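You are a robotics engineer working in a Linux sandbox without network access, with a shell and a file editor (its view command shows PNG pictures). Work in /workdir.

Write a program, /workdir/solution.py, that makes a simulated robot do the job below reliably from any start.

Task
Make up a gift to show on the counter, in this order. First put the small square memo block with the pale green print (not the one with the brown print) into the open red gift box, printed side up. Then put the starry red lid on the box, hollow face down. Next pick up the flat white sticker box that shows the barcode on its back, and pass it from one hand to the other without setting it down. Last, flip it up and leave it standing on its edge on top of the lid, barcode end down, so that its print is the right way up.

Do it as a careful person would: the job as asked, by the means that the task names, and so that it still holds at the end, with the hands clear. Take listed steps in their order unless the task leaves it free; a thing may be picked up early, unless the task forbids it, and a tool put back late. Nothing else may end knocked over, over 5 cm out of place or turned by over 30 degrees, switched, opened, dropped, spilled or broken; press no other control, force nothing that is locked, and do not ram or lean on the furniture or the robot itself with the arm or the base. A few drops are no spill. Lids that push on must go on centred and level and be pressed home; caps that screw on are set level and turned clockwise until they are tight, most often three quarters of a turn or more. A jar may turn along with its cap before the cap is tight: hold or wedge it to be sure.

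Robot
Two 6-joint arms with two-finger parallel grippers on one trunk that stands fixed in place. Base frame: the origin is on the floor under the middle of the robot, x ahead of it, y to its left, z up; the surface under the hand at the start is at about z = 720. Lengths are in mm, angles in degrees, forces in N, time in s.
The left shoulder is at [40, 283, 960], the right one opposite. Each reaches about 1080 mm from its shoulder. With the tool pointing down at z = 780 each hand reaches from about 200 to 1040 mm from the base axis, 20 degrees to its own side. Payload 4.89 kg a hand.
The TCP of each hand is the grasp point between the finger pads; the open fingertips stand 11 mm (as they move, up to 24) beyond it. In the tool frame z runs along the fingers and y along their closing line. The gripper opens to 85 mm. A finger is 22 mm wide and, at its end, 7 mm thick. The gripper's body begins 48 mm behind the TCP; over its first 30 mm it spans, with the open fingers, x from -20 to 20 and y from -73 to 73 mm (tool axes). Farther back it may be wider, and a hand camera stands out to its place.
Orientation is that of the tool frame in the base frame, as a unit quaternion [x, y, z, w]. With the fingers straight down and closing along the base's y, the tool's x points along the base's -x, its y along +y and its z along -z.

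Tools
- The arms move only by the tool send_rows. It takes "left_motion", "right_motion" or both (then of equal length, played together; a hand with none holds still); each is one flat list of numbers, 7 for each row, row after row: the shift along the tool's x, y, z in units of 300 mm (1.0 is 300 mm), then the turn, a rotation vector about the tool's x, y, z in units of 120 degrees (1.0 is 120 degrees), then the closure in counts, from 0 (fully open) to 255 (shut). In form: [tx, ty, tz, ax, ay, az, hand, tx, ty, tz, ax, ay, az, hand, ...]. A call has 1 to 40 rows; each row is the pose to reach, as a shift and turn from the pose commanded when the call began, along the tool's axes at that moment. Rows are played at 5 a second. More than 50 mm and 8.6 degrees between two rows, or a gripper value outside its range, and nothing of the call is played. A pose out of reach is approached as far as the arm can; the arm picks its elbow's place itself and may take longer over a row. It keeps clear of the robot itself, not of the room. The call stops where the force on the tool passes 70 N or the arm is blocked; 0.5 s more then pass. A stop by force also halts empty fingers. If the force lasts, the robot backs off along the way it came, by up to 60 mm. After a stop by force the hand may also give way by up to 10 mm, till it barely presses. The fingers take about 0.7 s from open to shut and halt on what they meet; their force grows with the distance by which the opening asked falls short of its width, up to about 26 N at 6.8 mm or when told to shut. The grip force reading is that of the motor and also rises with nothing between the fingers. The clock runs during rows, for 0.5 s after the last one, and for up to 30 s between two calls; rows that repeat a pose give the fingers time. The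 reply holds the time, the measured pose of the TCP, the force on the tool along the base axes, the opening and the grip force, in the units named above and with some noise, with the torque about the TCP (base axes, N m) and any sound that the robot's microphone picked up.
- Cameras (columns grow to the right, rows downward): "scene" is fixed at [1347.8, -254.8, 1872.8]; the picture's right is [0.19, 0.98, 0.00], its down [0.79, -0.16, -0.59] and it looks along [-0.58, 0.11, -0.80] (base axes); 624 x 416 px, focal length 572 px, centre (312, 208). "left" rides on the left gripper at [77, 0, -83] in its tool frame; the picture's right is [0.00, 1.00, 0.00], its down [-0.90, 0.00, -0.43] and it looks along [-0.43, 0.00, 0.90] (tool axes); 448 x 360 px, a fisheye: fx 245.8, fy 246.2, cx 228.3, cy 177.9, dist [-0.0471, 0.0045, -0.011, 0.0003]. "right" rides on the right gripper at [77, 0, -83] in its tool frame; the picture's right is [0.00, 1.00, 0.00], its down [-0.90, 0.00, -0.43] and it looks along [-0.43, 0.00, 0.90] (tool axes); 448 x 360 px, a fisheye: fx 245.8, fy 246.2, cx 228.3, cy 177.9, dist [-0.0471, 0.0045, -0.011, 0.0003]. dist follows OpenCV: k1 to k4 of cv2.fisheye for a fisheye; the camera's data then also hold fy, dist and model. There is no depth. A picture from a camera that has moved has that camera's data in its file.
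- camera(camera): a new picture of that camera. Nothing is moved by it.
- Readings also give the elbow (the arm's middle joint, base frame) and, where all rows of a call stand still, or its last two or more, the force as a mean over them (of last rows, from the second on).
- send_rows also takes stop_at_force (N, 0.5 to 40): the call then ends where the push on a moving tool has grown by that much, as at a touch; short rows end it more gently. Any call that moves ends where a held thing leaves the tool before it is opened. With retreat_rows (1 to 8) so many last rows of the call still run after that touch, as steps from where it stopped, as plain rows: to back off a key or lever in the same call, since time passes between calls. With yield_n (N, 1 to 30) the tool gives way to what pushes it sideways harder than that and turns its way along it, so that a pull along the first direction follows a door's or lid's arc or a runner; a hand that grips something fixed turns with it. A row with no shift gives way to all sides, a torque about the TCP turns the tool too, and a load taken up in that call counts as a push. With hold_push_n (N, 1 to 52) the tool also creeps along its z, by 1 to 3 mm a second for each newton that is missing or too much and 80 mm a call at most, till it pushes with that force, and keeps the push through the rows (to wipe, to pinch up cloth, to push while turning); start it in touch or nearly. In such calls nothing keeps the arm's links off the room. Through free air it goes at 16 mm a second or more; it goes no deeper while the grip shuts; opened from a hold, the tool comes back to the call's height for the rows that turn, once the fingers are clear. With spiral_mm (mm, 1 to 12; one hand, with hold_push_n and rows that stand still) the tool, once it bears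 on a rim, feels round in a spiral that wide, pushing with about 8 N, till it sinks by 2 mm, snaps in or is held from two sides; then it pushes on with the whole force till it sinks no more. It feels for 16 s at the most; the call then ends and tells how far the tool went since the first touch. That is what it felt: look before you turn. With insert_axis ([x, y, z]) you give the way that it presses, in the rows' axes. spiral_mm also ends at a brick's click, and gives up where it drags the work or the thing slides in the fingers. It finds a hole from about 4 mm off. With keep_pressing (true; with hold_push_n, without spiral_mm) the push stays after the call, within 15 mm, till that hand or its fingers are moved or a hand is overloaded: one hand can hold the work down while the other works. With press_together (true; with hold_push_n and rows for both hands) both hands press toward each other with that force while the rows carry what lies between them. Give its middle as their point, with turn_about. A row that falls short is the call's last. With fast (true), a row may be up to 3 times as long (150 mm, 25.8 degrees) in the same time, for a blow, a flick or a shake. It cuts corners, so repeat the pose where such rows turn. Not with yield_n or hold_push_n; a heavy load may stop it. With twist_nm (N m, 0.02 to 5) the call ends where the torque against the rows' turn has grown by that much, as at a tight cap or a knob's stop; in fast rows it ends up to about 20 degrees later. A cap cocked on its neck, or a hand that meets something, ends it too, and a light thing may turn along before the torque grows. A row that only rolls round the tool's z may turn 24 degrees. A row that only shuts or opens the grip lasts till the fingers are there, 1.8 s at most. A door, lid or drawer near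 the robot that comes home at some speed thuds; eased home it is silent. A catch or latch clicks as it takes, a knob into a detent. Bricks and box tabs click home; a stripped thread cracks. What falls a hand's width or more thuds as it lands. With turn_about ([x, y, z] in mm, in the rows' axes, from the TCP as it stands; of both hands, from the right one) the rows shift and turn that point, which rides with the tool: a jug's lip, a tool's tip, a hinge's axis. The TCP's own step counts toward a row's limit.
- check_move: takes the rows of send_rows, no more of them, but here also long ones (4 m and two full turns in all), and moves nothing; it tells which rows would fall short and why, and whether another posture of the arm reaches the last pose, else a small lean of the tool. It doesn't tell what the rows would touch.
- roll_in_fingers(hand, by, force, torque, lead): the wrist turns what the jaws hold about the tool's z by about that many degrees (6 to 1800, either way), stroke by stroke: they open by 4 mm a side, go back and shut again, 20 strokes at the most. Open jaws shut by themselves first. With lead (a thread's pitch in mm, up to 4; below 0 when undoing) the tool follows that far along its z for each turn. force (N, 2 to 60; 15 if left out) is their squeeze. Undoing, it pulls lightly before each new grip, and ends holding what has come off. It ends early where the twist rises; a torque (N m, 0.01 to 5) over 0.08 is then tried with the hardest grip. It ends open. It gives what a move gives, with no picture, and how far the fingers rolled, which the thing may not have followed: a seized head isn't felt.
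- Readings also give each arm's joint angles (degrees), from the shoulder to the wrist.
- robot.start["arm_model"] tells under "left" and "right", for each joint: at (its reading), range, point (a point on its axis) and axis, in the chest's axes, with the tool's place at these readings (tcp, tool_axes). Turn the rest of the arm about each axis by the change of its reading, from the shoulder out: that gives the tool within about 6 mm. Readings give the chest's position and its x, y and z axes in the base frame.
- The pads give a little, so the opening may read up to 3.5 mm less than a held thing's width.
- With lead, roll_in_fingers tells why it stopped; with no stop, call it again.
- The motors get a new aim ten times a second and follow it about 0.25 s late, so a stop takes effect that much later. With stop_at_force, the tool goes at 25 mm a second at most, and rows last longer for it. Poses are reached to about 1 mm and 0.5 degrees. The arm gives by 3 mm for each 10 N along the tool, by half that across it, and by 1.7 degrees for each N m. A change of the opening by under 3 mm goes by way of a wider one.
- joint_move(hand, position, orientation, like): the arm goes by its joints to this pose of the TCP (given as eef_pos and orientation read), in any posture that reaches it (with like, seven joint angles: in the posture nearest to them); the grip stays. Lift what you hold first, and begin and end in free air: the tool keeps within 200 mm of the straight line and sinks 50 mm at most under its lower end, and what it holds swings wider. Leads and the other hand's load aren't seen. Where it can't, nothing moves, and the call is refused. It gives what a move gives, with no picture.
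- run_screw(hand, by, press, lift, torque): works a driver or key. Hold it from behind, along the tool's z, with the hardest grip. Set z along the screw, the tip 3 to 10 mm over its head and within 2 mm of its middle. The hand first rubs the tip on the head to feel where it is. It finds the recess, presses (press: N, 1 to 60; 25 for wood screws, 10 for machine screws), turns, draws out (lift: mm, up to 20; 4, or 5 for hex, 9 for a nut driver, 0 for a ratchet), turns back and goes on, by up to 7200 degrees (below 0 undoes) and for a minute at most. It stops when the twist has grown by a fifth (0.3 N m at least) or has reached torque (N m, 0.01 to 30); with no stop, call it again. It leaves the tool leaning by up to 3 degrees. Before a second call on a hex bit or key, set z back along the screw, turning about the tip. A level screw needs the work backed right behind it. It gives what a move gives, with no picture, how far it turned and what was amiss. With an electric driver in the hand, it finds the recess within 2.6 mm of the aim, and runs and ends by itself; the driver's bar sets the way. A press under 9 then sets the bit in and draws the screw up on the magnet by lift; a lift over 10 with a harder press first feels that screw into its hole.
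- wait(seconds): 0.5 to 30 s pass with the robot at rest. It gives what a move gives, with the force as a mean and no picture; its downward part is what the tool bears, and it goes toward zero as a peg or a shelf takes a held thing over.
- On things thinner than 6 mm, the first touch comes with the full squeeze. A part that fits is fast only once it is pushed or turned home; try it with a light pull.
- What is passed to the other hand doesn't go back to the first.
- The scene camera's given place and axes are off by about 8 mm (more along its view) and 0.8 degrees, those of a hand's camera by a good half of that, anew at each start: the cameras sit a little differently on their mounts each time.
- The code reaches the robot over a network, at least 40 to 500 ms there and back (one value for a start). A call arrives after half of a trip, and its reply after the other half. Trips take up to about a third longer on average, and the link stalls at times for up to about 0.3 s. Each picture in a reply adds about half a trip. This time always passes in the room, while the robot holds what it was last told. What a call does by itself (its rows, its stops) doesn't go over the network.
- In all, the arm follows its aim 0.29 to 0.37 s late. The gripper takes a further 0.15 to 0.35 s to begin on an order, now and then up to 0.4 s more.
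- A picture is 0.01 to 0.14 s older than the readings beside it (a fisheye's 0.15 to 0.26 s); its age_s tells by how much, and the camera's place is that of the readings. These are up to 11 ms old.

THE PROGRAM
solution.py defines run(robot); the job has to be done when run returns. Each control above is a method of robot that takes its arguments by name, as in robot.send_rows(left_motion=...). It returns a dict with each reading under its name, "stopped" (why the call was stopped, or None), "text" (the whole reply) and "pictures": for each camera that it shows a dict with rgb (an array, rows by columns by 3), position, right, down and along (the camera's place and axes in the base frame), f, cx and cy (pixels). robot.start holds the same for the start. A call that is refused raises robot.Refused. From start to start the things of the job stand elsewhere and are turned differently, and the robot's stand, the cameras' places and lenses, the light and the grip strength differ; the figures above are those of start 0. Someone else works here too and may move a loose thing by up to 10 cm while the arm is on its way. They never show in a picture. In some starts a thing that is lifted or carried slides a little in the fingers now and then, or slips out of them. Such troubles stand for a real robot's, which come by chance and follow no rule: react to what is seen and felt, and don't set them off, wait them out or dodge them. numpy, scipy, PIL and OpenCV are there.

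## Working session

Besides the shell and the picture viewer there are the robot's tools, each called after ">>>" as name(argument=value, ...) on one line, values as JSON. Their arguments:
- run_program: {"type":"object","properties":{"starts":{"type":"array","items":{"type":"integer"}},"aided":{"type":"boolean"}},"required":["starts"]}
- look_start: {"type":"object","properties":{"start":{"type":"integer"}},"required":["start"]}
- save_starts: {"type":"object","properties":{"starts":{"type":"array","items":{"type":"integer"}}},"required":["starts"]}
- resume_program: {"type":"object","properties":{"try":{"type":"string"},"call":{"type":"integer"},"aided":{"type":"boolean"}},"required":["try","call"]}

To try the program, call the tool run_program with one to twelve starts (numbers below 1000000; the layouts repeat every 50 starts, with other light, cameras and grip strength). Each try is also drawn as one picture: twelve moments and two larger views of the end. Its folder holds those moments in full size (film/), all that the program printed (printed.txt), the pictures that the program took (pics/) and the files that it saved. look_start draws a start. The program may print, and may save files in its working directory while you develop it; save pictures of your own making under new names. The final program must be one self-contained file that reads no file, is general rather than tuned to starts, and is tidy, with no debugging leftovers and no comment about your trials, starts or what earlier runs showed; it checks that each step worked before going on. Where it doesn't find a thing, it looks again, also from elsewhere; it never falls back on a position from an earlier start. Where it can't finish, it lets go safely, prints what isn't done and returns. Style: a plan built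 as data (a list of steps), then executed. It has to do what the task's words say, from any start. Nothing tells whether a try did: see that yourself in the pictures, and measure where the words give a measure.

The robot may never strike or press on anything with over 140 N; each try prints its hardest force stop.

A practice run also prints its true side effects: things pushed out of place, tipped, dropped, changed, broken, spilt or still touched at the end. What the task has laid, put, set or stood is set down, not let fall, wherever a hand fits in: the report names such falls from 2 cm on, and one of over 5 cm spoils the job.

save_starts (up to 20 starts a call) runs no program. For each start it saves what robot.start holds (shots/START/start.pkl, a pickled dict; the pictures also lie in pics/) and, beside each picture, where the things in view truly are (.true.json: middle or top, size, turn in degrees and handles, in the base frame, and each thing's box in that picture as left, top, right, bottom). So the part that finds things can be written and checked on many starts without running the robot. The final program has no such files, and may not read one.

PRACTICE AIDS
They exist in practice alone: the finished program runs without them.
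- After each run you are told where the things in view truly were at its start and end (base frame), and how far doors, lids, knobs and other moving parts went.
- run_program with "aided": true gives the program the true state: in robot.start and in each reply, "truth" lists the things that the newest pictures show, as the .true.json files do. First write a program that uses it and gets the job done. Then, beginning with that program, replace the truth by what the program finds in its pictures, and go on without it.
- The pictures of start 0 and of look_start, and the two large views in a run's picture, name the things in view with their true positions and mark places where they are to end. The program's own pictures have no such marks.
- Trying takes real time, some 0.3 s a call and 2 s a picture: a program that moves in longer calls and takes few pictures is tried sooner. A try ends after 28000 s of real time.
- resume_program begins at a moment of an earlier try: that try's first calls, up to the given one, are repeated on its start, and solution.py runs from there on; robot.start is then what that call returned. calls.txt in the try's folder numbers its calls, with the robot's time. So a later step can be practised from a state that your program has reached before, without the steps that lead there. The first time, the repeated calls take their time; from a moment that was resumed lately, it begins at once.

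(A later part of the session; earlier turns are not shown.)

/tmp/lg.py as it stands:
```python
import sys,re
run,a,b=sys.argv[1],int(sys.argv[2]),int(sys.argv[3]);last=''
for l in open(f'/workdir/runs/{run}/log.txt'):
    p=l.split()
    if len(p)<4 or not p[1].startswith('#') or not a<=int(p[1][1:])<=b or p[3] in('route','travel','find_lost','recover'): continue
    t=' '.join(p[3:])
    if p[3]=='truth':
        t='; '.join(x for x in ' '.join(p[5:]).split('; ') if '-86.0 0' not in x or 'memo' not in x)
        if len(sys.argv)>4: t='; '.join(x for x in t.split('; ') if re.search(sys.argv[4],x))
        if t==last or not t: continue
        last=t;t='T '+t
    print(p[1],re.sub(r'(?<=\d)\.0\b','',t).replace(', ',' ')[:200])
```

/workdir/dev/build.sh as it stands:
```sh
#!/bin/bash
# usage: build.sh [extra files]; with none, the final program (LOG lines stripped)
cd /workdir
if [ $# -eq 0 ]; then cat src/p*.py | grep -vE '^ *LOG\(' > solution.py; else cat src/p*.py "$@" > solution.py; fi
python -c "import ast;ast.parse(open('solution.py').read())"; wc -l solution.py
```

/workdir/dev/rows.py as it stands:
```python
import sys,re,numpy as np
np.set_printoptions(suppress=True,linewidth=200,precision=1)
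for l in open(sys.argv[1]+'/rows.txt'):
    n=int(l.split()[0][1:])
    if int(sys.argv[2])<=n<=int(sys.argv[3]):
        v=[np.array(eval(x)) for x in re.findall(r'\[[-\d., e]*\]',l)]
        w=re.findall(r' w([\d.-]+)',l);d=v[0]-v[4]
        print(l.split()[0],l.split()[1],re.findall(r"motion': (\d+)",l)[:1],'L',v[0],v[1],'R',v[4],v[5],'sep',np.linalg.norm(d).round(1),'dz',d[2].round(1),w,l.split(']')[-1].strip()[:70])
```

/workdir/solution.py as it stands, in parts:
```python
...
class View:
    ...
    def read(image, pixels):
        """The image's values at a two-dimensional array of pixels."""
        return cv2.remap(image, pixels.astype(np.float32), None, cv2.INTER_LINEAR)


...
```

>>> run_program(starts=[73,74,75,76,77,78,79,160,163,164,156,152], aided=true)

```text
start 73: the program ran to its end; ended at 617 s after 327 calls; force stops 0; side effects: none; picture: runs/028_start73/film.png
truly, at the start (base frame, mm): memo block middle [840.0, 14.0, 731.0], turned -142.0 degrees; red gift box top [679.0, 81.0, 721.0], turned 160.0 degrees; gift box lid middle [700.0, -231.0, 730.0], turned 19.0 degrees; red gift box middle [679.0, 81.0, 750.0], turned 160.0 degrees; winter sticker box middle [641.0, 280.0, 729.0], turned -90.0 degrees; shopping basket right handle middle [731.0, 553.0, 954.0], turned to 90.0 degrees (shut 90.0, open -12.0); spray bottle trigger middle [928.0, 425.0, 945.0], turned to -0.0 degrees (shut 0.0, open 20.0); sponge middle [855.0, 420.0, 736.0]; spray bottle middle [965.0, 425.0, 855.0], turned 0.0 degrees; shopping basket middle [730.0, 715.0, 835.0], turned -90.0 degrees
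truly, at the end (base frame, mm): red gift box top [652.0, 111.0, 721.0], turned 140.0 degrees; gift box lid middle [652.0, 110.0, 772.0], turned -40.0 degrees; red gift box middle [652.0, 111.0, 750.0], turned 140.0 degrees; winter sticker box middle [652.0, 113.0, 856.0], turned -40.0 degrees; shopping basket right handle middle [731.0, 553.0, 954.0], turned to 90.0 degrees (shut 90.0, open -12.0)
truly, parts that move: shopping basket right handle turns from 90 (shut) to -12 (open) degrees: 90 at the start, 90 to 90 on the way, 90 at the end; spray bottle trigger turns from 0 (shut) to 20 (open) degrees: -0 at the start, -0 to -0 on the way, -0 at the end; shopping basket left handle turns from 90 (shut) to -12 (open) degrees: 90 at the start, 90 to 90 on the way, 90 at the end; embossing lever turns from -30 (shut) to 0 (open) degrees: -30 at the start, -30 to -30 on the way, -30 at the end
put the memo block into the gift box: the memo block is not in the left hand
put the lid on the gift box: a hand met something on its way
The gift is made up.

start 74: the program ran to its end; ended at 510 s after 241 calls; force stops 0; side effects: none; picture: runs/028_start74/film.png
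truly, at the start (base frame, mm): memo block middle [901.0, -171.0, 731.0], turned 58.0 degrees; red gift box top [783.0, 38.0, 721.0], turned 144.0 degrees; gift box lid middle [619.0, -192.0, 730.0], turned -26.0 degrees; red gift box middle [783.0, 38.0, 750.0], turned 144.0 degrees; winter sticker box middle [591.0, 180.0, 729.0], turned -90.0 degrees; spray bottle trigger middle [878.0, 325.0, 945.0], turned to -0.0 degrees (shut 0.0, open 20.0); shopping basket right handle middle [681.0, 453.0, 954.0], turned to 90.0 degrees (shut 90.0, open -12.0); sponge middle [805.0, 320.0, 736.0]; spray bottle middle [915.0, 325.0, 855.0], turned 0.0 degrees; parcel middle [860.0, -420.0, 755.0], turned -93.0 degrees; shopping basket middle [680.0, 615.0, 835.0], turned -90.0 degrees; stamp card middle [1015.0, 205.0, 720.0], turned -90.0 degrees; gift card middle [1015.0, 300.0, 720.0], turned -90.0 degrees; marker pen middle [832.0, -575.0, 729.0], turned -15.0 degrees; rubber stamp middle [1050.0, 115.0, 752.0], turned -75.0 degrees; bagged sticker set middle [1045.0, 395.0, 723.0], turned -90.0 degrees
truly, at the end (base frame, mm): gift box lid middle [781.0, 1.0, 772.0], turned -16.0 degrees; red gift box middle [782.0, 1.0, 750.0], turned 164.0 degrees; winter sticker box middle [781.0, 3.0, 856.0], turned -16.0 degrees; shopping basket right handle middle [681.0, 453.0, 954.0], turned to 90.0 degrees (shut 90.0, open -12.0); shopping basket middle [680.0, 615.0, 835.0], turned -90.0 degrees; shopping basket left handle middle [681.0, 777.0, 954.0], turned to 90.0 degrees (shut 90.0, open -12.0)
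truly, parts that move: spray bottle trigger turns from 0 (shut) to 20 (open) degrees: -0 at the start, -0 to -0 on the way, -0 at the end; shopping basket right handle turns from 90 (shut) to -12 (open) degrees: 90 at the start, 90 to 90 on the way, 90 at the end; shopping basket left handle turns from 90 (shut) to -12 (open) degrees: 90 at the start, 90 to 90 on the way, 90 at the end; sealer arm turns from -18 (shut) to 0 (open) degrees: -18 at the start, -18 to -18 on the way, -18 at the end; sealer time dial turns from -60 (shut) to 60 (open) degrees: -60 at the start, -60 to -60 on the way, -60 at the end
The gift is made up.

start 75: the program ran to its end; ended at 435 s after 219 calls; force stops 0; side effects: none; picture: runs/028_start75/film.png
truly, at the start (base frame, mm): memo block middle [865.0, -92.0, 731.0], turned -86.0 degrees; red gift box top [629.0, 95.0, 721.0], turned -137.0 degrees; gift box lid middle [593.0, -154.0, 730.0], turned -111.0 degrees; red gift box middle [629.0, 95.0, 750.0], turned -137.0 degrees; winter sticker box middle [591.0, 280.0, 729.0], turned -90.0 degrees; shopping basket right handle middle [681.0, 553.0, 954.0], turned to 90.0 degrees (shut 90.0, open -12.0); parcel middle [860.0, -320.0, 755.0], turned -93.0 degrees; spray bottle trigger middle [878.0, 425.0, 945.0], turned to -0.0 degrees (shut 0.0, open 20.0); marker pen middle [832.0, -475.0, 729.0], turned -15.0 degrees; sponge middle [805.0, 420.0, 736.0]; pen pot middle [950.0, -478.0, 769.0], turned -90.0 degrees; empty tape core middle [1020.0, -350.0, 730.0], turned -90.0 degrees; spray bottle middle [915.0, 425.0, 855.0], turned 0.0 degrees; memo block middle [1028.0, -180.0, 731.0], turned -86.0 degrees
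truly, at the end (base frame, mm): gift box lid middle [628.0, 94.0, 772.0], turned -137.0 degrees; red gift box middle [629.0, 95.0, 750.0], turned -137.0 degrees; winter sticker box middle [628.0, 96.0, 856.0], turned -137.0 degrees; shopping basket right handle middle [681.0, 553.0, 954.0], turned to 90.0 degrees (shut 90.0, open -12.0); shopping basket middle [680.0, 715.0, 835.0], turned -90.0 degrees
truly, parts that move: shopping basket right handle turns from 90 (shut) to -12 (open) degrees: 90 at the start, 90 to 90 on the way, 90 at the end; spray bottle trigger turns from 0 (shut) to 20 (open) degrees: -0 at the start, -0 to -0 on the way, -0 at the end; shopping basket left handle turns from 90 (shut) to -12 (open) degrees: 90 at the start, 90 to 90 on the way, 90 at the end; sealer arm turns from -18 (shut) to 0 (open) degrees: -18 at the start, -18 to -18 on the way, -18 at the end
The gift is made up.

start 76: the program ran to its end; ended at 470 s after 230 calls; force stops 0; side effects: none; picture: runs/028_start76/film.png
truly, at the start (base frame, mm): memo block middle [798.0, -249.0, 731.0], turned 15.0 degrees; red gift box top [821.0, 71.0, 721.0], turned 16.0 degrees; gift box lid middle [631.0, -498.0, 730.0], turned 143.0 degrees; red gift box middle [821.0, 71.0, 750.0], turned 16.0 degrees; winter sticker box middle [641.0, 180.0, 729.0], turned -90.0 degrees; shopping basket right handle middle [731.0, 453.0, 954.0], turned to 90.0 degrees (shut 90.0, open -12.0); spray bottle trigger middle [928.0, 325.0, 945.0], turned to -0.0 degrees (shut 0.0, open 20.0); sponge middle [855.0, 320.0, 736.0]; spray bottle middle [965.0, 325.0, 855.0], turned 0.0 degrees; parcel middle [910.0, -420.0, 755.0], turned -93.0 degrees; shopping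 basket middle [730.0, 615.0, 835.0], turned -90.0 degrees
truly, at the end (base frame, mm): gift box lid middle [819.0, 71.0, 772.0], turned -163.0 degrees; red gift box middle [821.0, 71.0, 750.0], turned 17.0 degrees; winter sticker box middle [819.0, 73.0, 856.0], turned 17.0 degrees; shopping basket right handle middle [731.0, 453.0, 954.0], turned to 90.0 degrees (shut 90.0, open -12.0); shopping basket middle [730.0, 615.0, 835.0], turned -90.0 degrees
truly, parts that move: shopping basket right handle turns from 90 (shut) to -12 (open) degrees: 90 at the start, 90 to 90 on the way, 90 at the end; spray bottle trigger turns from 0 (shut) to 20 (open) degrees: -0 at the start, -0 to -0 on the way, -0 at the end; shopping basket left handle turns from 90 (shut) to -12 (open) degrees: 90 at the start, 90 to 90 on the way, 90 at the end
The gift is made up.

start 77: the program ran to its end; ended at 590 s after 309 calls; force stops 0; side effects: none; picture: runs/028_start77/film.png
truly, at the start (base frame, mm): memo block middle [816.0, 20.0, 731.0], turned -164.0 degrees; red gift box top [633.0, -62.0, 721.0], turned 165.0 degrees; gift box lid middle [820.0, -135.0, 730.0], turned -109.0 degrees; red gift box middle [633.0, -62.0, 750.0], turned 165.0 degrees; winter sticker box middle [591.0, 230.0, 729.0], turned -90.0 degrees; shopping basket right handle middle [681.0, 503.0, 954.0], turned to 90.0 degrees (shut 90.0, open -12.0); spray bottle trigger middle [878.0, 375.0, 945.0], turned to -0.0 degrees (shut 0.0, open 20.0); sponge middle [805.0, 370.0, 736.0]; spray bottle middle [915.0, 375.0, 855.0], turned 0.0 degrees; shopping basket middle [680.0, 665.0, 835.0], turned -90.0 degrees
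truly, at the end (base frame, mm): gift box lid middle [606.0, -35.0, 772.0], turned -176.0 degrees; red gift box middle [606.0, -35.0, 750.0], turned -176.0 degrees; winter sticker box middle [607.0, -33.0, 856.0], turned 4.0 degrees; shopping basket right handle middle [681.0, 503.0, 954.0], turned to 90.0 degrees (shut 90.0, open -12.0); shopping basket middle [680.0, 665.0, 835.0], turned -90.0 degrees
truly, parts that move: shopping basket right handle turns from 90 (shut) to -12 (open) degrees: 90 at the start, 90 to 90 on the way, 90 at the end; spray bottle trigger turns from 0 (shut) to 20 (open) degrees: -0 at the start, -0 to -0 on the way, -0 at the end; shopping basket left handle turns from 90 (shut) to -12 (open) degrees: 90 at the start, 90 to 90 on the way, 90 at the end; embossing lever turns from -30 (shut) to 0 (open) degrees: -30 at the start, -30 to -30 on the way, -30 at the end
put the memo block into the gift box: the left hand missed the memo block
put the lid on the gift box: the lid is not where it was
The gift is made up.

start 78: the program ran to its end; ended at 490 s after 259 calls; force stops 0; side effects: none; picture: runs/028_start78/film.png
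truly, at the start (base frame, mm): memo block middle [972.0, -139.0, 731.0], turned 49.0 degrees; red gift box top [765.0, -57.0, 721.0], turned 9.0 degrees; gift box lid middle [689.0, -423.0, 730.0], turned -55.0 degrees; red gift box middle [765.0, -57.0, 750.0], turned 9.0 degrees; winter sticker box middle [641.0, 230.0, 729.0], turned -90.0 degrees; parcel middle [910.0, -370.0, 755.0], turned -93.0 degrees; marker pen middle [882.0, -525.0, 729.0], turned -15.0 degrees; shopping basket right handle middle [731.0, 503.0, 954.0], turned to 90.0 degrees (shut 90.0, open -12.0); pen pot middle [1000.0, -528.0, 769.0], turned -90.0 degrees
truly, at the end (base frame, mm): gift box lid middle [734.0, -84.0, 772.0], turned -150.0 degrees; red gift box middle [736.0, -85.0, 750.0], turned 29.0 degrees; winter sticker box middle [735.0, -83.0, 856.0], turned 30.0 degrees; shopping basket right handle middle [731.0, 503.0, 954.0], turned to 90.0 degrees (shut 90.0, open -12.0); shopping basket middle [730.0, 665.0, 835.0], turned -90.0 degrees
truly, parts that move: shopping basket right handle turns from 90 (shut) to -12 (open) degrees: 90 at the start, 90 to 90 on the way, 90 at the end; spray bottle trigger turns from 0 (shut) to 20 (open) degrees: -0 at the start, -0 to -0 on the way, -0 at the end; shopping basket left handle turns from 90 (shut) to -12 (open) degrees: 90 at the start, 90 to 90 on the way, 90 at the end; sealer arm turns from -18 (shut) to 0 (open) degrees: -18 at the start, -18 to -18 on the way, -18 at the end; sealer time dial turns from -60 (shut) to 60 (open) degrees: -60 at the start, -60 to -60 on the way, -60 at the end; embossing lever turns from -30 (shut) to 0 (open) degrees: -30 at the start, -30 to -30 on the way, -30 at the end
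put the memo block into the gift box: a hand met something on its way
The gift is made up.

start 79: the program ran to its end; ended at 485 s after 235 calls; force stops 0; side effects: none; picture: runs/028_start79/film.png
truly, at the start (base frame, mm): memo block middle [1007.0, 133.0, 731.0], turned 0.0 degrees; red gift box top [824.0, 95.0, 721.0], turned 150.0 degrees; gift box lid middle [722.0, -157.0, 730.0], turned 169.0 degrees; red gift box middle [824.0, 95.0, 750.0], turned 150.0 degrees; winter sticker box middle [691.0, 280.0, 729.0], turned -90.0 degrees; shopping basket right handle middle [781.0, 553.0, 954.0], turned to 90.0 degrees (shut 90.0, open -12.0); spray bottle trigger middle [978.0, 425.0, 945.0], turned to -0.0 degrees (shut 0.0, open 20.0); sponge middle [905.0, 420.0, 736.0]
truly, at the end (base frame, mm): red gift box top [824.0, 94.0, 721.0], turned 150.0 degrees; gift box lid middle [822.0, 94.0, 772.0], turned 150.0 degrees; red gift box middle [824.0, 94.0, 750.0], turned 150.0 degrees; winter sticker box middle [824.0, 98.0, 856.0], turned -30.0 degrees; shopping basket right handle middle [781.0, 553.0, 954.0], turned to 90.0 degrees (shut 90.0, open -12.0)
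truly, parts that move: shopping basket right handle turns from 90 (shut) to -12 (open) degrees: 90 at the start, 90 to 90 on the way, 90 at the end; spray bottle trigger turns from 0 (shut) to 20 (open) degrees: -0 at the start, -0 to -0 on the way, -0 at the end; shopping basket left handle turns from 90 (shut) to -12 (open) degrees: 90 at the start, 90 to 90 on the way, 90 at the end
The gift is made up.

start 160: the program ran to its end; ended at 713 s after 352 calls; force stops 0; side effects: none; picture: runs/028_start160/film.png
truly, at the start (base frame, mm): memo block middle [808.0, -116.0, 731.0], turned 117.0 degrees; red gift box top [912.0, 80.0, 721.0], turned 48.0 degrees; gift box lid middle [754.0, -421.0, 730.0], turned 126.0 degrees; red gift box middle [912.0, 80.0, 750.0], turned 48.0 degrees; winter sticker box middle [691.0, 180.0, 729.0], turned -90.0 degrees; shopping basket right handle middle [781.0, 453.0, 954.0], turned to 90.0 degrees (shut 90.0, open -12.0); spray bottle trigger middle [978.0, 325.0, 945.0], turned to -0.0 degrees (shut 0.0, open 20.0); sponge middle [905.0, 320.0, 736.0]; parcel middle [960.0, -420.0, 755.0], turned -93.0 degrees; spray bottle middle [1015.0, 325.0, 855.0], turned 0.0 degrees
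truly, at the end (base frame, mm): gift box lid middle [886.0, 54.0, 772.0], turned -132.0 degrees; red gift box middle [887.0, 53.0, 750.0], turned 48.0 degrees; winter sticker box middle [888.0, 57.0, 856.0], turned 48.0 degrees; shopping basket right handle middle [781.0, 453.0, 954.0], turned to 90.0 degrees (shut 90.0, open -12.0)
truly, parts that move: shopping basket right handle turns from 90 (shut) to -12 (open) degrees: 90 at the start, 90 to 90 on the way, 90 at the end; spray bottle trigger turns from 0 (shut) to 20 (open) degrees: -0 at the start, -0 to -0 on the way, -0 at the end; shopping basket left handle turns from 90 (shut) to -12 (open) degrees: 90 at the start, 90 to 90 on the way, 90 at the end
pick up the sticker box: the sticker box is not where it was
The gift is made up.

start 163: the program ran to its end; ended at 591 s after 295 calls; force stops 0; side effects: none; picture: runs/028_start163/film.png
truly, at the start (base frame, mm): memo block middle [961.0, -5.0, 731.0], turned -47.0 degrees; red gift box top [789.0, 90.0, 721.0], turned -94.0 degrees; gift box lid middle [841.0, -170.0, 730.0], turned 106.0 degrees; red gift box middle [789.0, 90.0, 750.0], turned -94.0 degrees; winter sticker box middle [641.0, 180.0, 729.0], turned -90.0 degrees; shopping basket right handle middle [731.0, 453.0, 954.0], turned to 90.0 degrees (shut 90.0, open -12.0); spray bottle trigger middle [928.0, 325.0, 945.0], turned to -0.0 degrees (shut 0.0, open 20.0); shopping basket middle [730.0, 615.0, 835.0], turned -90.0 degrees; sponge middle [855.0, 320.0, 736.0]; spray bottle middle [965.0, 325.0, 855.0], turned 0.0 degrees
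truly, at the end (base frame, mm): gift box lid middle [814.0, 67.0, 772.0], turned 106.0 degrees; red gift box middle [814.0, 66.0, 750.0], turned -74.0 degrees; winter sticker box middle [815.0, 68.0, 856.0], turned -74.0 degrees; shopping basket right handle middle [731.0, 453.0, 954.0], turned to 90.0 degrees (shut 90.0, open -12.0); shopping basket middle [730.0, 615.0, 835.0], turned -90.0 degrees
truly, parts that move: shopping basket right handle turns from 90 (shut) to -12 (open) degrees: 90 at the start, 90 to 90 on the way, 90 at the end; spray bottle trigger turns from 0 (shut) to 20 (open) degrees: -0 at the start, -0 to -0 on the way, -0 at the end; shopping basket left handle turns from 90 (shut) to -12 (open) degrees: 90 at the start, 90 to 90 on the way, 90 at the end; sealer arm turns from -18 (shut) to 0 (open) degrees: -18 at the start, -18 to -18 on the way, -18 at the end
pick up the sticker box: the sticker box is not where it was
The gift is made up.

start 164: the program ran to its end; ended at 541 s after 289 calls; force stops 0; side effects: none; picture: runs/028_start164/film.png
truly, at the start (base frame, mm): memo block middle [1027.0, -214.0, 731.0], turned -73.0 degrees; red gift box top [924.0, -12.0, 721.0], turned -22.0 degrees; gift box lid middle [738.0, -145.0, 730.0], turned -94.0 degrees; red gift box middle [924.0, -12.0, 750.0], turned -22.0 degrees; winter sticker box middle [691.0, 180.0, 729.0], turned -90.0 degrees; shopping basket right handle middle [781.0, 453.0, 954.0], turned to 90.0 degrees (shut 90.0, open -12.0); spray bottle trigger middle [978.0, 325.0, 945.0], turned to -0.0 degrees (shut 0.0, open 20.0); sponge middle [905.0, 320.0, 736.0]; shopping basket middle [780.0, 615.0, 835.0], turned -90.0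 degrees; parcel middle [960.0, -420.0, 755.0], turned -93.0 degrees; spray bottle middle [1015.0, 325.0, 855.0], turned 0.0 degrees
truly, at the end (base frame, mm): gift box lid middle [895.0, -38.0, 772.0], turned 179.0 degrees; red gift box middle [896.0, -39.0, 750.0], turned -2.0 degrees; winter sticker box middle [896.0, -37.0, 856.0], turned -32.0 degrees; shopping basket right handle middle [781.0, 453.0, 954.0], turned to 90.0 degrees (shut 90.0, open -12.0)
truly, parts that move: shopping basket right handle turns from 90 (shut) to -12 (open) degrees: 90 at the start, 90 to 90 on the way, 90 at the end; spray bottle trigger turns from 0 (shut) to 20 (open) degrees: -0 at the start, -0 to -0 on the way, -0 at the end; shopping basket left handle turns from 90 (shut) to -12 (open) degrees: 90 at the start, 90 to 90 on the way, 90 at the end; sealer arm turns from -18 (shut) to 0 (open) degrees: -18 at the start, -18 to -18 on the way, -18 at the end
The gift is made up.

start 156: the program ran to its end; ended at 424 s after 219 calls; force stops 0; side effects: none; picture: runs/028_start156/film.png
truly, at the start (base frame, mm): memo block middle [789.0, 192.0, 731.0], turned -28.0 degrees; red gift box top [637.0, 111.0, 721.0], turned 94.0 degrees; gift box lid middle [651.0, -222.0, 730.0], turned -105.0 degrees; red gift box middle [637.0, 111.0, 750.0], turned 94.0 degrees; winter sticker box middle [591.0, 280.0, 729.0], turned -90.0 degrees; shopping basket right handle middle [681.0, 553.0, 954.0], turned to 90.0 degrees (shut 90.0, open -12.0); spray bottle trigger middle [878.0, 425.0, 945.0], turned to -0.0 degrees (shut 0.0, open 20.0); sponge middle [805.0, 420.0, 736.0]; parcel middle [860.0, -320.0, 755.0], turned -93.0 degrees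; spray bottle middle [915.0, 425.0, 855.0], turned 0.0 degrees; shopping basket middle [680.0, 715.0, 835.0], turned -90.0 degrees
truly, at the end (base frame, mm): gift box lid middle [637.0, 111.0, 772.0], turned -86.0 degrees; red gift box middle [637.0, 111.0, 750.0], turned 94.0 degrees; winter sticker box middle [639.0, 111.0, 856.0], turned 94.0 degrees; shopping basket right handle middle [681.0, 553.0, 954.0], turned to 90.0 degrees (shut 90.0, open -12.0); shopping basket middle [680.0, 715.0, 835.0], turned -90.0 degrees
truly, parts that move: shopping basket right handle turns from 90 (shut) to -12 (open) degrees: 90 at the start, 90 to 90 on the way, 90 at the end; spray bottle trigger turns from 0 (shut) to 20 (open) degrees: -0 at the start, -0 to -0 on the way, -0 at the end; shopping basket left handle turns from 90 (shut) to -12 (open) degrees: 90 at the start, 90 to 90 on the way, 90 at the end
The gift is made up.

start 152: the program ran to its end; ended at 595 s after 290 calls; force stops 0; side effects: none; picture: runs/028_start152/film.png
truly, at the start (base frame, mm): memo block middle [735.0, 53.0, 731.0], turned 124.0 degrees; red gift box top [887.0, 171.0, 721.0], turned -121.0 degrees; gift box lid middle [749.0, -109.0, 730.0], turned -105.0 degrees; red gift box middle [887.0, 171.0, 750.0], turned -121.0 degrees; winter sticker box middle [691.0, 280.0, 729.0], turned -90.0 degrees; shopping basket right handle middle [781.0, 553.0, 954.0], turned to 90.0 degrees (shut 90.0, open -12.0); spray bottle trigger middle [978.0, 425.0, 945.0], turned to -0.0 degrees (shut 0.0, open 20.0); shopping basket middle [780.0, 715.0, 835.0], turned -90.0 degrees; sponge middle [905.0, 420.0, 736.0]
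truly, at the end (base frame, mm): gift box lid middle [849.0, 172.0, 772.0], turned -121.0 degrees; red gift box middle [850.0, 172.0, 750.0], turned -120.0 degrees; winter sticker box middle [850.0, 173.0, 856.0], turned 59.0 degrees; shopping basket right handle middle [781.0, 553.0, 954.0], turned to 90.0 degrees (shut 90.0, open -12.0)
truly, parts that move: shopping basket right handle turns from 90 (shut) to -12 (open) degrees: 90 at the start, 90 to 90 on the way, 90 at the end; spray bottle trigger turns from 0 (shut) to 20 (open) degrees: -0 at the start, -0 to -0 on the way, -0 at the end; shopping basket left handle turns from 90 (shut) to -12 (open) degrees: 90 at the start, 90 to 90 on the way, 90 at the end
The gift is made up.
```

```bash
cd /workdir; python dev/sm.py runs/028_start{73,77,78,160,163,76,79} | cut -c1-1100; sed -n '16,$p' /tmp/m1.txt | cut -c1-90
```

```text
== runs/028_start73
<mem put 0.3> | <mem put 0.3> | <lid put 0.0> | #109 !! feel_way  -> a hand met something on its way | #119 MOVED ift box lid [15.0, -95.0, 0.0] y26.0 t0 | <gif nudge 2.4> | #142 MOVED memo block [-27.0, 29.0, 0.0] y-140.0 t0 | #142 MOVED ed gift box [-27.0, 29.0, 0.0] y140.0 t0 | <lid put 1.1> | <lid put 1.5> | sq 0 0.7 0 -2 | in hand [1 0 0 0 0 0] (s=0.51,f=16,n=86) | lay -4.00 [0.3 -0.1 | <clo press 0.1> | proud -1.87 | <sti slide 3.4> | #265 MOVED sticker box [-59.0, -1.0, 0.0] y-90.0 t90 | <sti pinch 0.0> | <sti pass 1.1> | follow [-1 -0.6 0 0 0 -0.1] (s=1.00,f=66,n=146) | <sti pass 1.1> | follow [0.3 1.1 0 0 0 0] (s=0.81,f=50,n=141) | stands [0 0 -0.7 -0.1 0 0] (s=0.80,f=85,n=248)
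== runs/028_start77
<mem put 0.3> | #43 !! grasp left memo block  -> the left hand missed the memo block | <mem put 0.3> | #49 MOVED memo block [70.0, -24.0, 0.0] y-167.0 t0 | <mem put 0.5> | <gif nudge 2.4> | #103 MOVED memo block [-31.0, 27.0, 0.0] y-85.0 t0 | #103 MOVED ed gift box [-28.0, 27.0, 0.0] y-176.0 t0 | <lid put 1.2> | #125 !! confirm lid  -> the lid is not where it was | #137 MOVED ift box lid [2.0, 5.0, 0.0] y-109.0 t0 | <lid put 4.4> | sq 2 -0.7 -1 -1.1 | in hand [0 0.9 0 0 0 0] (s=0.74,f=11,n=104) | lay -4.00 [-2.3 1.3 | <clo press 0.0> | proud -1.17 | <sti slide 4.0> | #248 MOVED sticker box [-61.0, 83.0, 0.0] y-90.0 t90 | <sti pinch 0.5> | <sti pass 1.1> | follow [-1.3 0 0 0 0 -0] (s=1.00,f=67,n=145) | <sti pass 1.1> | follow [-0.8 -0.3 0 0 0 -0.2] (s=0.65,f=31,n=141) | stands [0 -0.1 -0.9 0 0 0] (s=0.75,f=80,n=239)
== runs/028_start78
<mem put 0.7> | #42 !! feel_way  -> a hand met something on its way | <mem put 0.7> | #48 MOVED memo block [-53.0, -53.0, 0.0] y49.0 t0 | <mem put 0.6> | <gif nudge 2.6> | #100 MOVED memo block [-27.0, -27.0, 0.0] y29.0 t0 | #100 MOVED ed gift box [-27.0, -27.0, 0.0] y29.0 t0 | <lid put 1.4> | sq -0.9 -0.2 -3.8 0.3 | in hand [0 -0.5 0 0 0 -0] (s=0.85,f=20,n=88) | lay -4.00 [0.2 -0.1 | <clo press 0.0> | proud -2.07 | <sti slide 3.5> | #199 MOVED sticker box [-63.0, 39.0, 0.0] y-90.0 t90 | <sti pinch 0.0> | <sti pass 1.1> | follow [-1.7 1 0 0 0 -0.4] (s=0.86,f=59,n=148) | <sti pass 1.1> | follow [0 0.1 0 0 0 0.2] (s=0.75,f=42,n=127) | stands [0 -0.7 2.1 -0.4 0 -0] (s=0.84,f=66,n=184)
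== runs/028_start160
<mem put 0.5> | <lid slide 10.1> | #86 MOVED ift box lid [-40.0, 71.0, 0.0] y126.0 t0 | <gif nudge 6.3> | #114 MOVED memo block [-26.0, -27.0, 0.0] y48.0 t0 | #114 MOVED ed gift box [-26.0, -27.0, 0.0] y48.0 t0 | <lid shift 5.8> | sq -0.5 -3.1 0.5 -0.3 | lay -2.00 [-0.8 1.1 | #167 MOVED ift box lid [60.0, 159.0, 0.0] y-158.0 t0 | <lid put 1.0> | sq 0.7 -0.9 -0.2 2 | in hand [-1.4 0 0 0 0 0] (s=0.71,f=34,n=110) | lay -4.00 [0.2 -0.4 | <clo press 0.1> | proud -2.07 | <sti slide 3.4> | #258 MOVED sticker box [26.0, -73.0, 0.0] y-90.0 t90 | #258 !! confirm sticker box  -> the sticker box is not where it was | #258 !! slide Move(3.49,slide,sticker box,) -> the sticker box is not where it was | <sti slide 4.0> | #291 MOVED sticker box [-84.0, 120.0, 0.0] y-90.0 t90 | <sti pinch 0.0> | <sti pass 1.1> | follow [-0.5 0.1 0 0 0 0] (s=1.00,f=65,n=149) | <sti pass 1.2> | follow [-1.6 0.8 0 0 0 -0.2] (s=0.86,f=29,n=124) | stands [0 -1.4 1.1 -0.4 0 0] (s=0.91,f=72,n=188)
== runs/028_start163
<mem put 0.7> | <gif nudge 11.5> | #85 MOVED memo block [25.0, -21.0, 0.0] y16.0 t0 | #85 MOVED ed gift box [25.0, -25.0, 0.0] y-74.0 t0 | <lid slide 4.2> | #108 MOVED ift box lid [-131.0, 0.0, 0.0] y105.0 t0 | <lid put 1.0> | sq 0.5 -0.8 -2.2 -0.2 | in hand [0 0.1 0 0 0 0] (s=0.90,f=22,n=92) | lay -4.00 [-0.6 1.3 | <clo press 0.1> | proud -1.97 | <sti slide 3.7> | #200 MOVED sticker box [-12.0, -70.0, 0.0] y-91.0 t90 | #200 !! confirm sticker box  -> the sticker box is not where it was | #200 !! slide Move(3.74,slide,sticker box,) -> the sticker box is not where it was | <sti slide 4.1> | #233 MOVED sticker box [-50.0, 165.0, 0.0] y-93.0 t90 | <sti pinch 0.0> | <sti pass 1.1> | follow [-1.1 0.1 0 0 0 0] (s=0.97,f=67,n=154) | <sti pass 1.1> | follow [-1.1 0.6 0 0 0 -0.1] (s=0.89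,f=51,n=159) | stands [0 0.3 -0.6 0.6 0 -0] (s=0.90,f=74,n=188)
== runs/028_start76
<mem put 0.5> | <lid put 1.0> | sq -3.2 -2.9 -1.7 0.3 | in hand [0 0 0 0 0 -0] (s=0.75,f=28,n=97) | lay -4.00 [0.9 0.4 | <clo press 0.1> | proud -2.17 | <sti slide 3.7> | #167 MOVED sticker box [-60.0, 79.0, 0.0] y-90.0 t90 | <sti pinch 0.0> | <sti pass 1.1> | follow [-0.8 0 0 0 0 0.1] (s=1.00,f=64,n=146) | <sti pass 1.1> | follow [0 1.5 0 0 0 -0.1] (s=0.85,f=32,n=86) | stands [0 -0.3 1.7 -0.1 0 0] (s=0.77,f=30,n=104)
== runs/028_start79
<mem slide 6.9> | #49 MOVED memo block [-64.0, -117.0, 0.0] y-1.0 t0 | <mem put 0.6> | <lid put 1.0> | sq -1.6 -1.4 -0.7 1.5 | in hand [-0.8 0 0 0 0 0] (s=0.89,f=32,n=95) | lay -4.00 [0 1 | <clo press 0.0> | proud -2.07 | <sti slide 3.4> | #174 MOVED sticker box [-61.0, 0.0, 0.0] y-91.0 t90 | <sti pinch 0.0> | <sti pass 0.9> | follow [-0.6 -0.1 0 0 0 0.1] (s=0.98,f=64,n=148) | <sti pass 1.0> | follow [-1 0.5 0 0 0 -0.4] (s=0.84,f=54,n=152) | stands [0 0.5 2.1 0.6 0 0] (s=0.76,f=63,n=183)
15 OK e510 t300 cpu67 jnt11 clut34 cnt31 own77 thg90 link71 hand25 | mem-putl:0.4 gif-nudg
16 OK e510 t254 cpu43 jnt10 clut18 cnt31 own79 thg79 link48 hand25 | mem-putr:0.4 lid-putN
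17 OK e560 t216 cpu43 jnt11 clut79 cnt42 own56 thg75 link64 hand26 | mem-putr:0.7 lid-put:
18 OK e610 t250 cpu62 jnt10 clut28 cnt32 own70 thg82 link68 hand27 | mem-putr:0.4 lid-slid
19 OK e508 t243 cpu128 jnt8 clut15 cnt17 own64 thg89 link86 hand25 | mem-putl:0.6 lid-putN
20 OK e560 t269 cpu203 jnt10 clut26 cnt42 own76 thg67 link93 hand18 | mem-putl:0.7 gif-nud
21 OK e558 t292 cpu134 jnt9 clut34 cnt42 own45 thg89 link96 hand19 | mem-putr:0.6 gif-nudg
22 OK e560 t235 cpu81 jnt11 clut3 cnt42 own76 thg49 link72 hand21 | mem-putl:0.4 lid-putN:
23 OK e560 t214 cpu45 jnt13 clut22 cnt42 own63 thg63 link85 hand26 | mem-putl:0.4 lid-put:
24 OK e510 t231 cpu43 jnt10 clut19 cnt31 own71 thg80 link88 hand25 | mem-putr:0.7 lid-put:
25 OK e510 t223 cpu34 jnt12 clut38 cnt32 own82 thg44 link139 hand16 | mem-putr:0.6 lid-put
26 OK e560 t246 cpu32 jnt10 clut31 cnt19 own65 thg87 link74 hand18 | mem-putr:0.6 lid-putN
27 OK e508 t260 cpu71 jnt9 clut27 cnt19 own54 thg45 link36 hand15 | mem-putr:0.4 gif-nudge
28 OK e560 t263 cpu75 jnt9 clut21 cnt42 own46 thg79 link88 hand21 | mem-putr:0.7 gif-nudge
29 OK e610 t227 cpu54 jnt11 clut38 cnt32 own69 thg89 link68 hand26 | mem-slidel:4.0 mem-pu
```

```bash
cd /workdir; python /tmp/lg.py 028_start73 36 62 memo | cut -c1-140; python dev/rows.py runs/028_start73 42 47 | cut -c1-200; dev/build.sh; cp solution.py dev/final_029.py; echo "--- leftovers:"; grep -nE "LOG|\berr\(|truth|open\(|pickle|\.json|import os|TODO|start [0-9]" solution.py; awk 'length>120' solution.py | wc -l; grep -n "print(" solution.py; grep -nE "^\s*#" solution.py | cut -c1-130; python - <<'E'
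import symtable,builtins
s=open('/workdir/solution.py').read();g={};exec(s,g)
def walk(t):
    for x in t.get_symbols():
        if x.is_global() and x.is_referenced() and x.get_name() not in g and not hasattr(builtins,x.get_name()): print('undefined',t.get_name(),x.get_name())
    for c in t.get_children(): walk(c)
walk(symtable.symtable(s,'s','exec'));print('names ok')
E
```

```text
#38 T memo block [840 14 731] -142 0
#39 locate memo block [left] -> True [[840 13.9 731] h38.1 z[0 0 1]]
#39 glance memo block [left] -> True
#41 feel_way {left:[[840 13.9 740.3] h-141.9 z[0 0 -1]]} -> None
#43 grasp left memo block [[840 13.9 731] h38.1 z[0 0 1]] -> None
#52 T memo block [841 14 731] -142 0
#62 locate memo block [left,right,scene] -> True [[840.3 13.3 731] h38 z[0 0 1]]
#62 easiest take the memo block -> Move(0.37,put,memo block,{'left': ('[[0 0 9.3] h-0 z[0 0 -1]]' 74)},[[678.2 80.7 735] h59.7 z[0 0 1]])
#42 80.2 ['1'] L [839.8  13.6 741.5] [0.4 0.  0. ] R [ 420.5 -472.5 1077.1] [-0.5 -0.7 -0.4] sep 724.4 dz -335.6 ['69.9', '85.4'] 
#43 81.4 ['2'] L [839.8  13.5 741.5] [ 0.4 -0.5  0. ] R [ 420.5 -472.5 1077.1] [ 0.7 -0.3 -0.3] sep 724.3 dz -335.6 ['69.9', '85.4'] 
#44 83.7 ['8'] L [840.4  13.6 816.9] [0.6 0.3 0.6] R [ 420.5 -472.6 1077.1] [ 0.6  1.2 -0.3] sep 693.1 dz -260.2 ['58.4', '85.4'] 
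#45 85.3 ['1'] L [840.5  13.6 817. ] [ 1.  -0.3  0.4] R [ 420.6 -472.5 1077.1] [-0.9 -0.9 -0.2] sep 693.0 dz -260.1 ['78.4', '85.4'] 
#46 87.7 ['8'] L [840.4  13.2 886.4] [ 0.2 -0.4  0.6] R [ 420.6 -472.6 1077.1] [ 0.6 -0.2 -0.1] sep 669.8 dz -190.7 ['78.4', '85.4'] 
2254 solution.py
--- leftovers:
0
2238:            print(f"{step.title}: {trouble}")
2250:            print("Not done:", "; ".join(step.title for step in PLAN[index:-1] or PLAN[-1:]))
2254:    print("The gift is made up.")
21:# A thing's frame lies in its middle, z through its upper face. The sticker box's z goes
22:# through its back and its x toward the barcode end.
42:# ------------------------------------------------------------------------------ poses
134:# ------------------------------------------------------------------------------- arms
268:# --------------------------------------------------------------------------- pictures
348:# ------------------------------------------------------------------ fitting the things
506:# ------------------------------------------------------------------ finding the things
609:# ------------------------------------------------------------------ reading the prints
611:# The dark marks (top, bottom, left, right, weight) on the green memo block's front and on its back.
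700:# ------------------------------------------------------------------------- the counter
784:# ------------------------------------------------------------------------------ motion
907:# ---------------------------------------------------------------------------- planning
914:# The robot's own body, as blocks.
920:# How far a route may first draw the tool back and lift it, and likewise at its end.
923:# Where the left hand looks from (x, y, z, turn, lean); the right hand mirrors it.
1047:# ------------------------------------------------------------------------------- holds
1190:# ------------------------------------------------------------------------------ places
1247:# -------------------------------------------------------------- choosing the next move
1251:# Fingertips that lean have too little grip to draw the sticker box along.
1357:# -------------------------------------------------------------------------- the worker
1363:# A thing's width between the fingers, and the opening asked for; the sticker box dents easily.
1386:    # What the hands hold.
1445:    # Moving.
1496:        # Rows count from where a call begins, so a tight end gets a call of its own.
1539:    # Looking.
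1649:    # Handling that several steps share.
1716:# ------------------------------------------------------------------------ looking round
1735:# ---------------------------------------------------------------------- the memo block
1794:# ----------------------------------------------------------------------------- the lid
2031:# --------------------------------------------------------------------- the sticker box
2185:# ---------------------------------------------------------------------------- the plan
undefined top degrees
undefined top axis
undefined top hand
undefined top x
names ok
```

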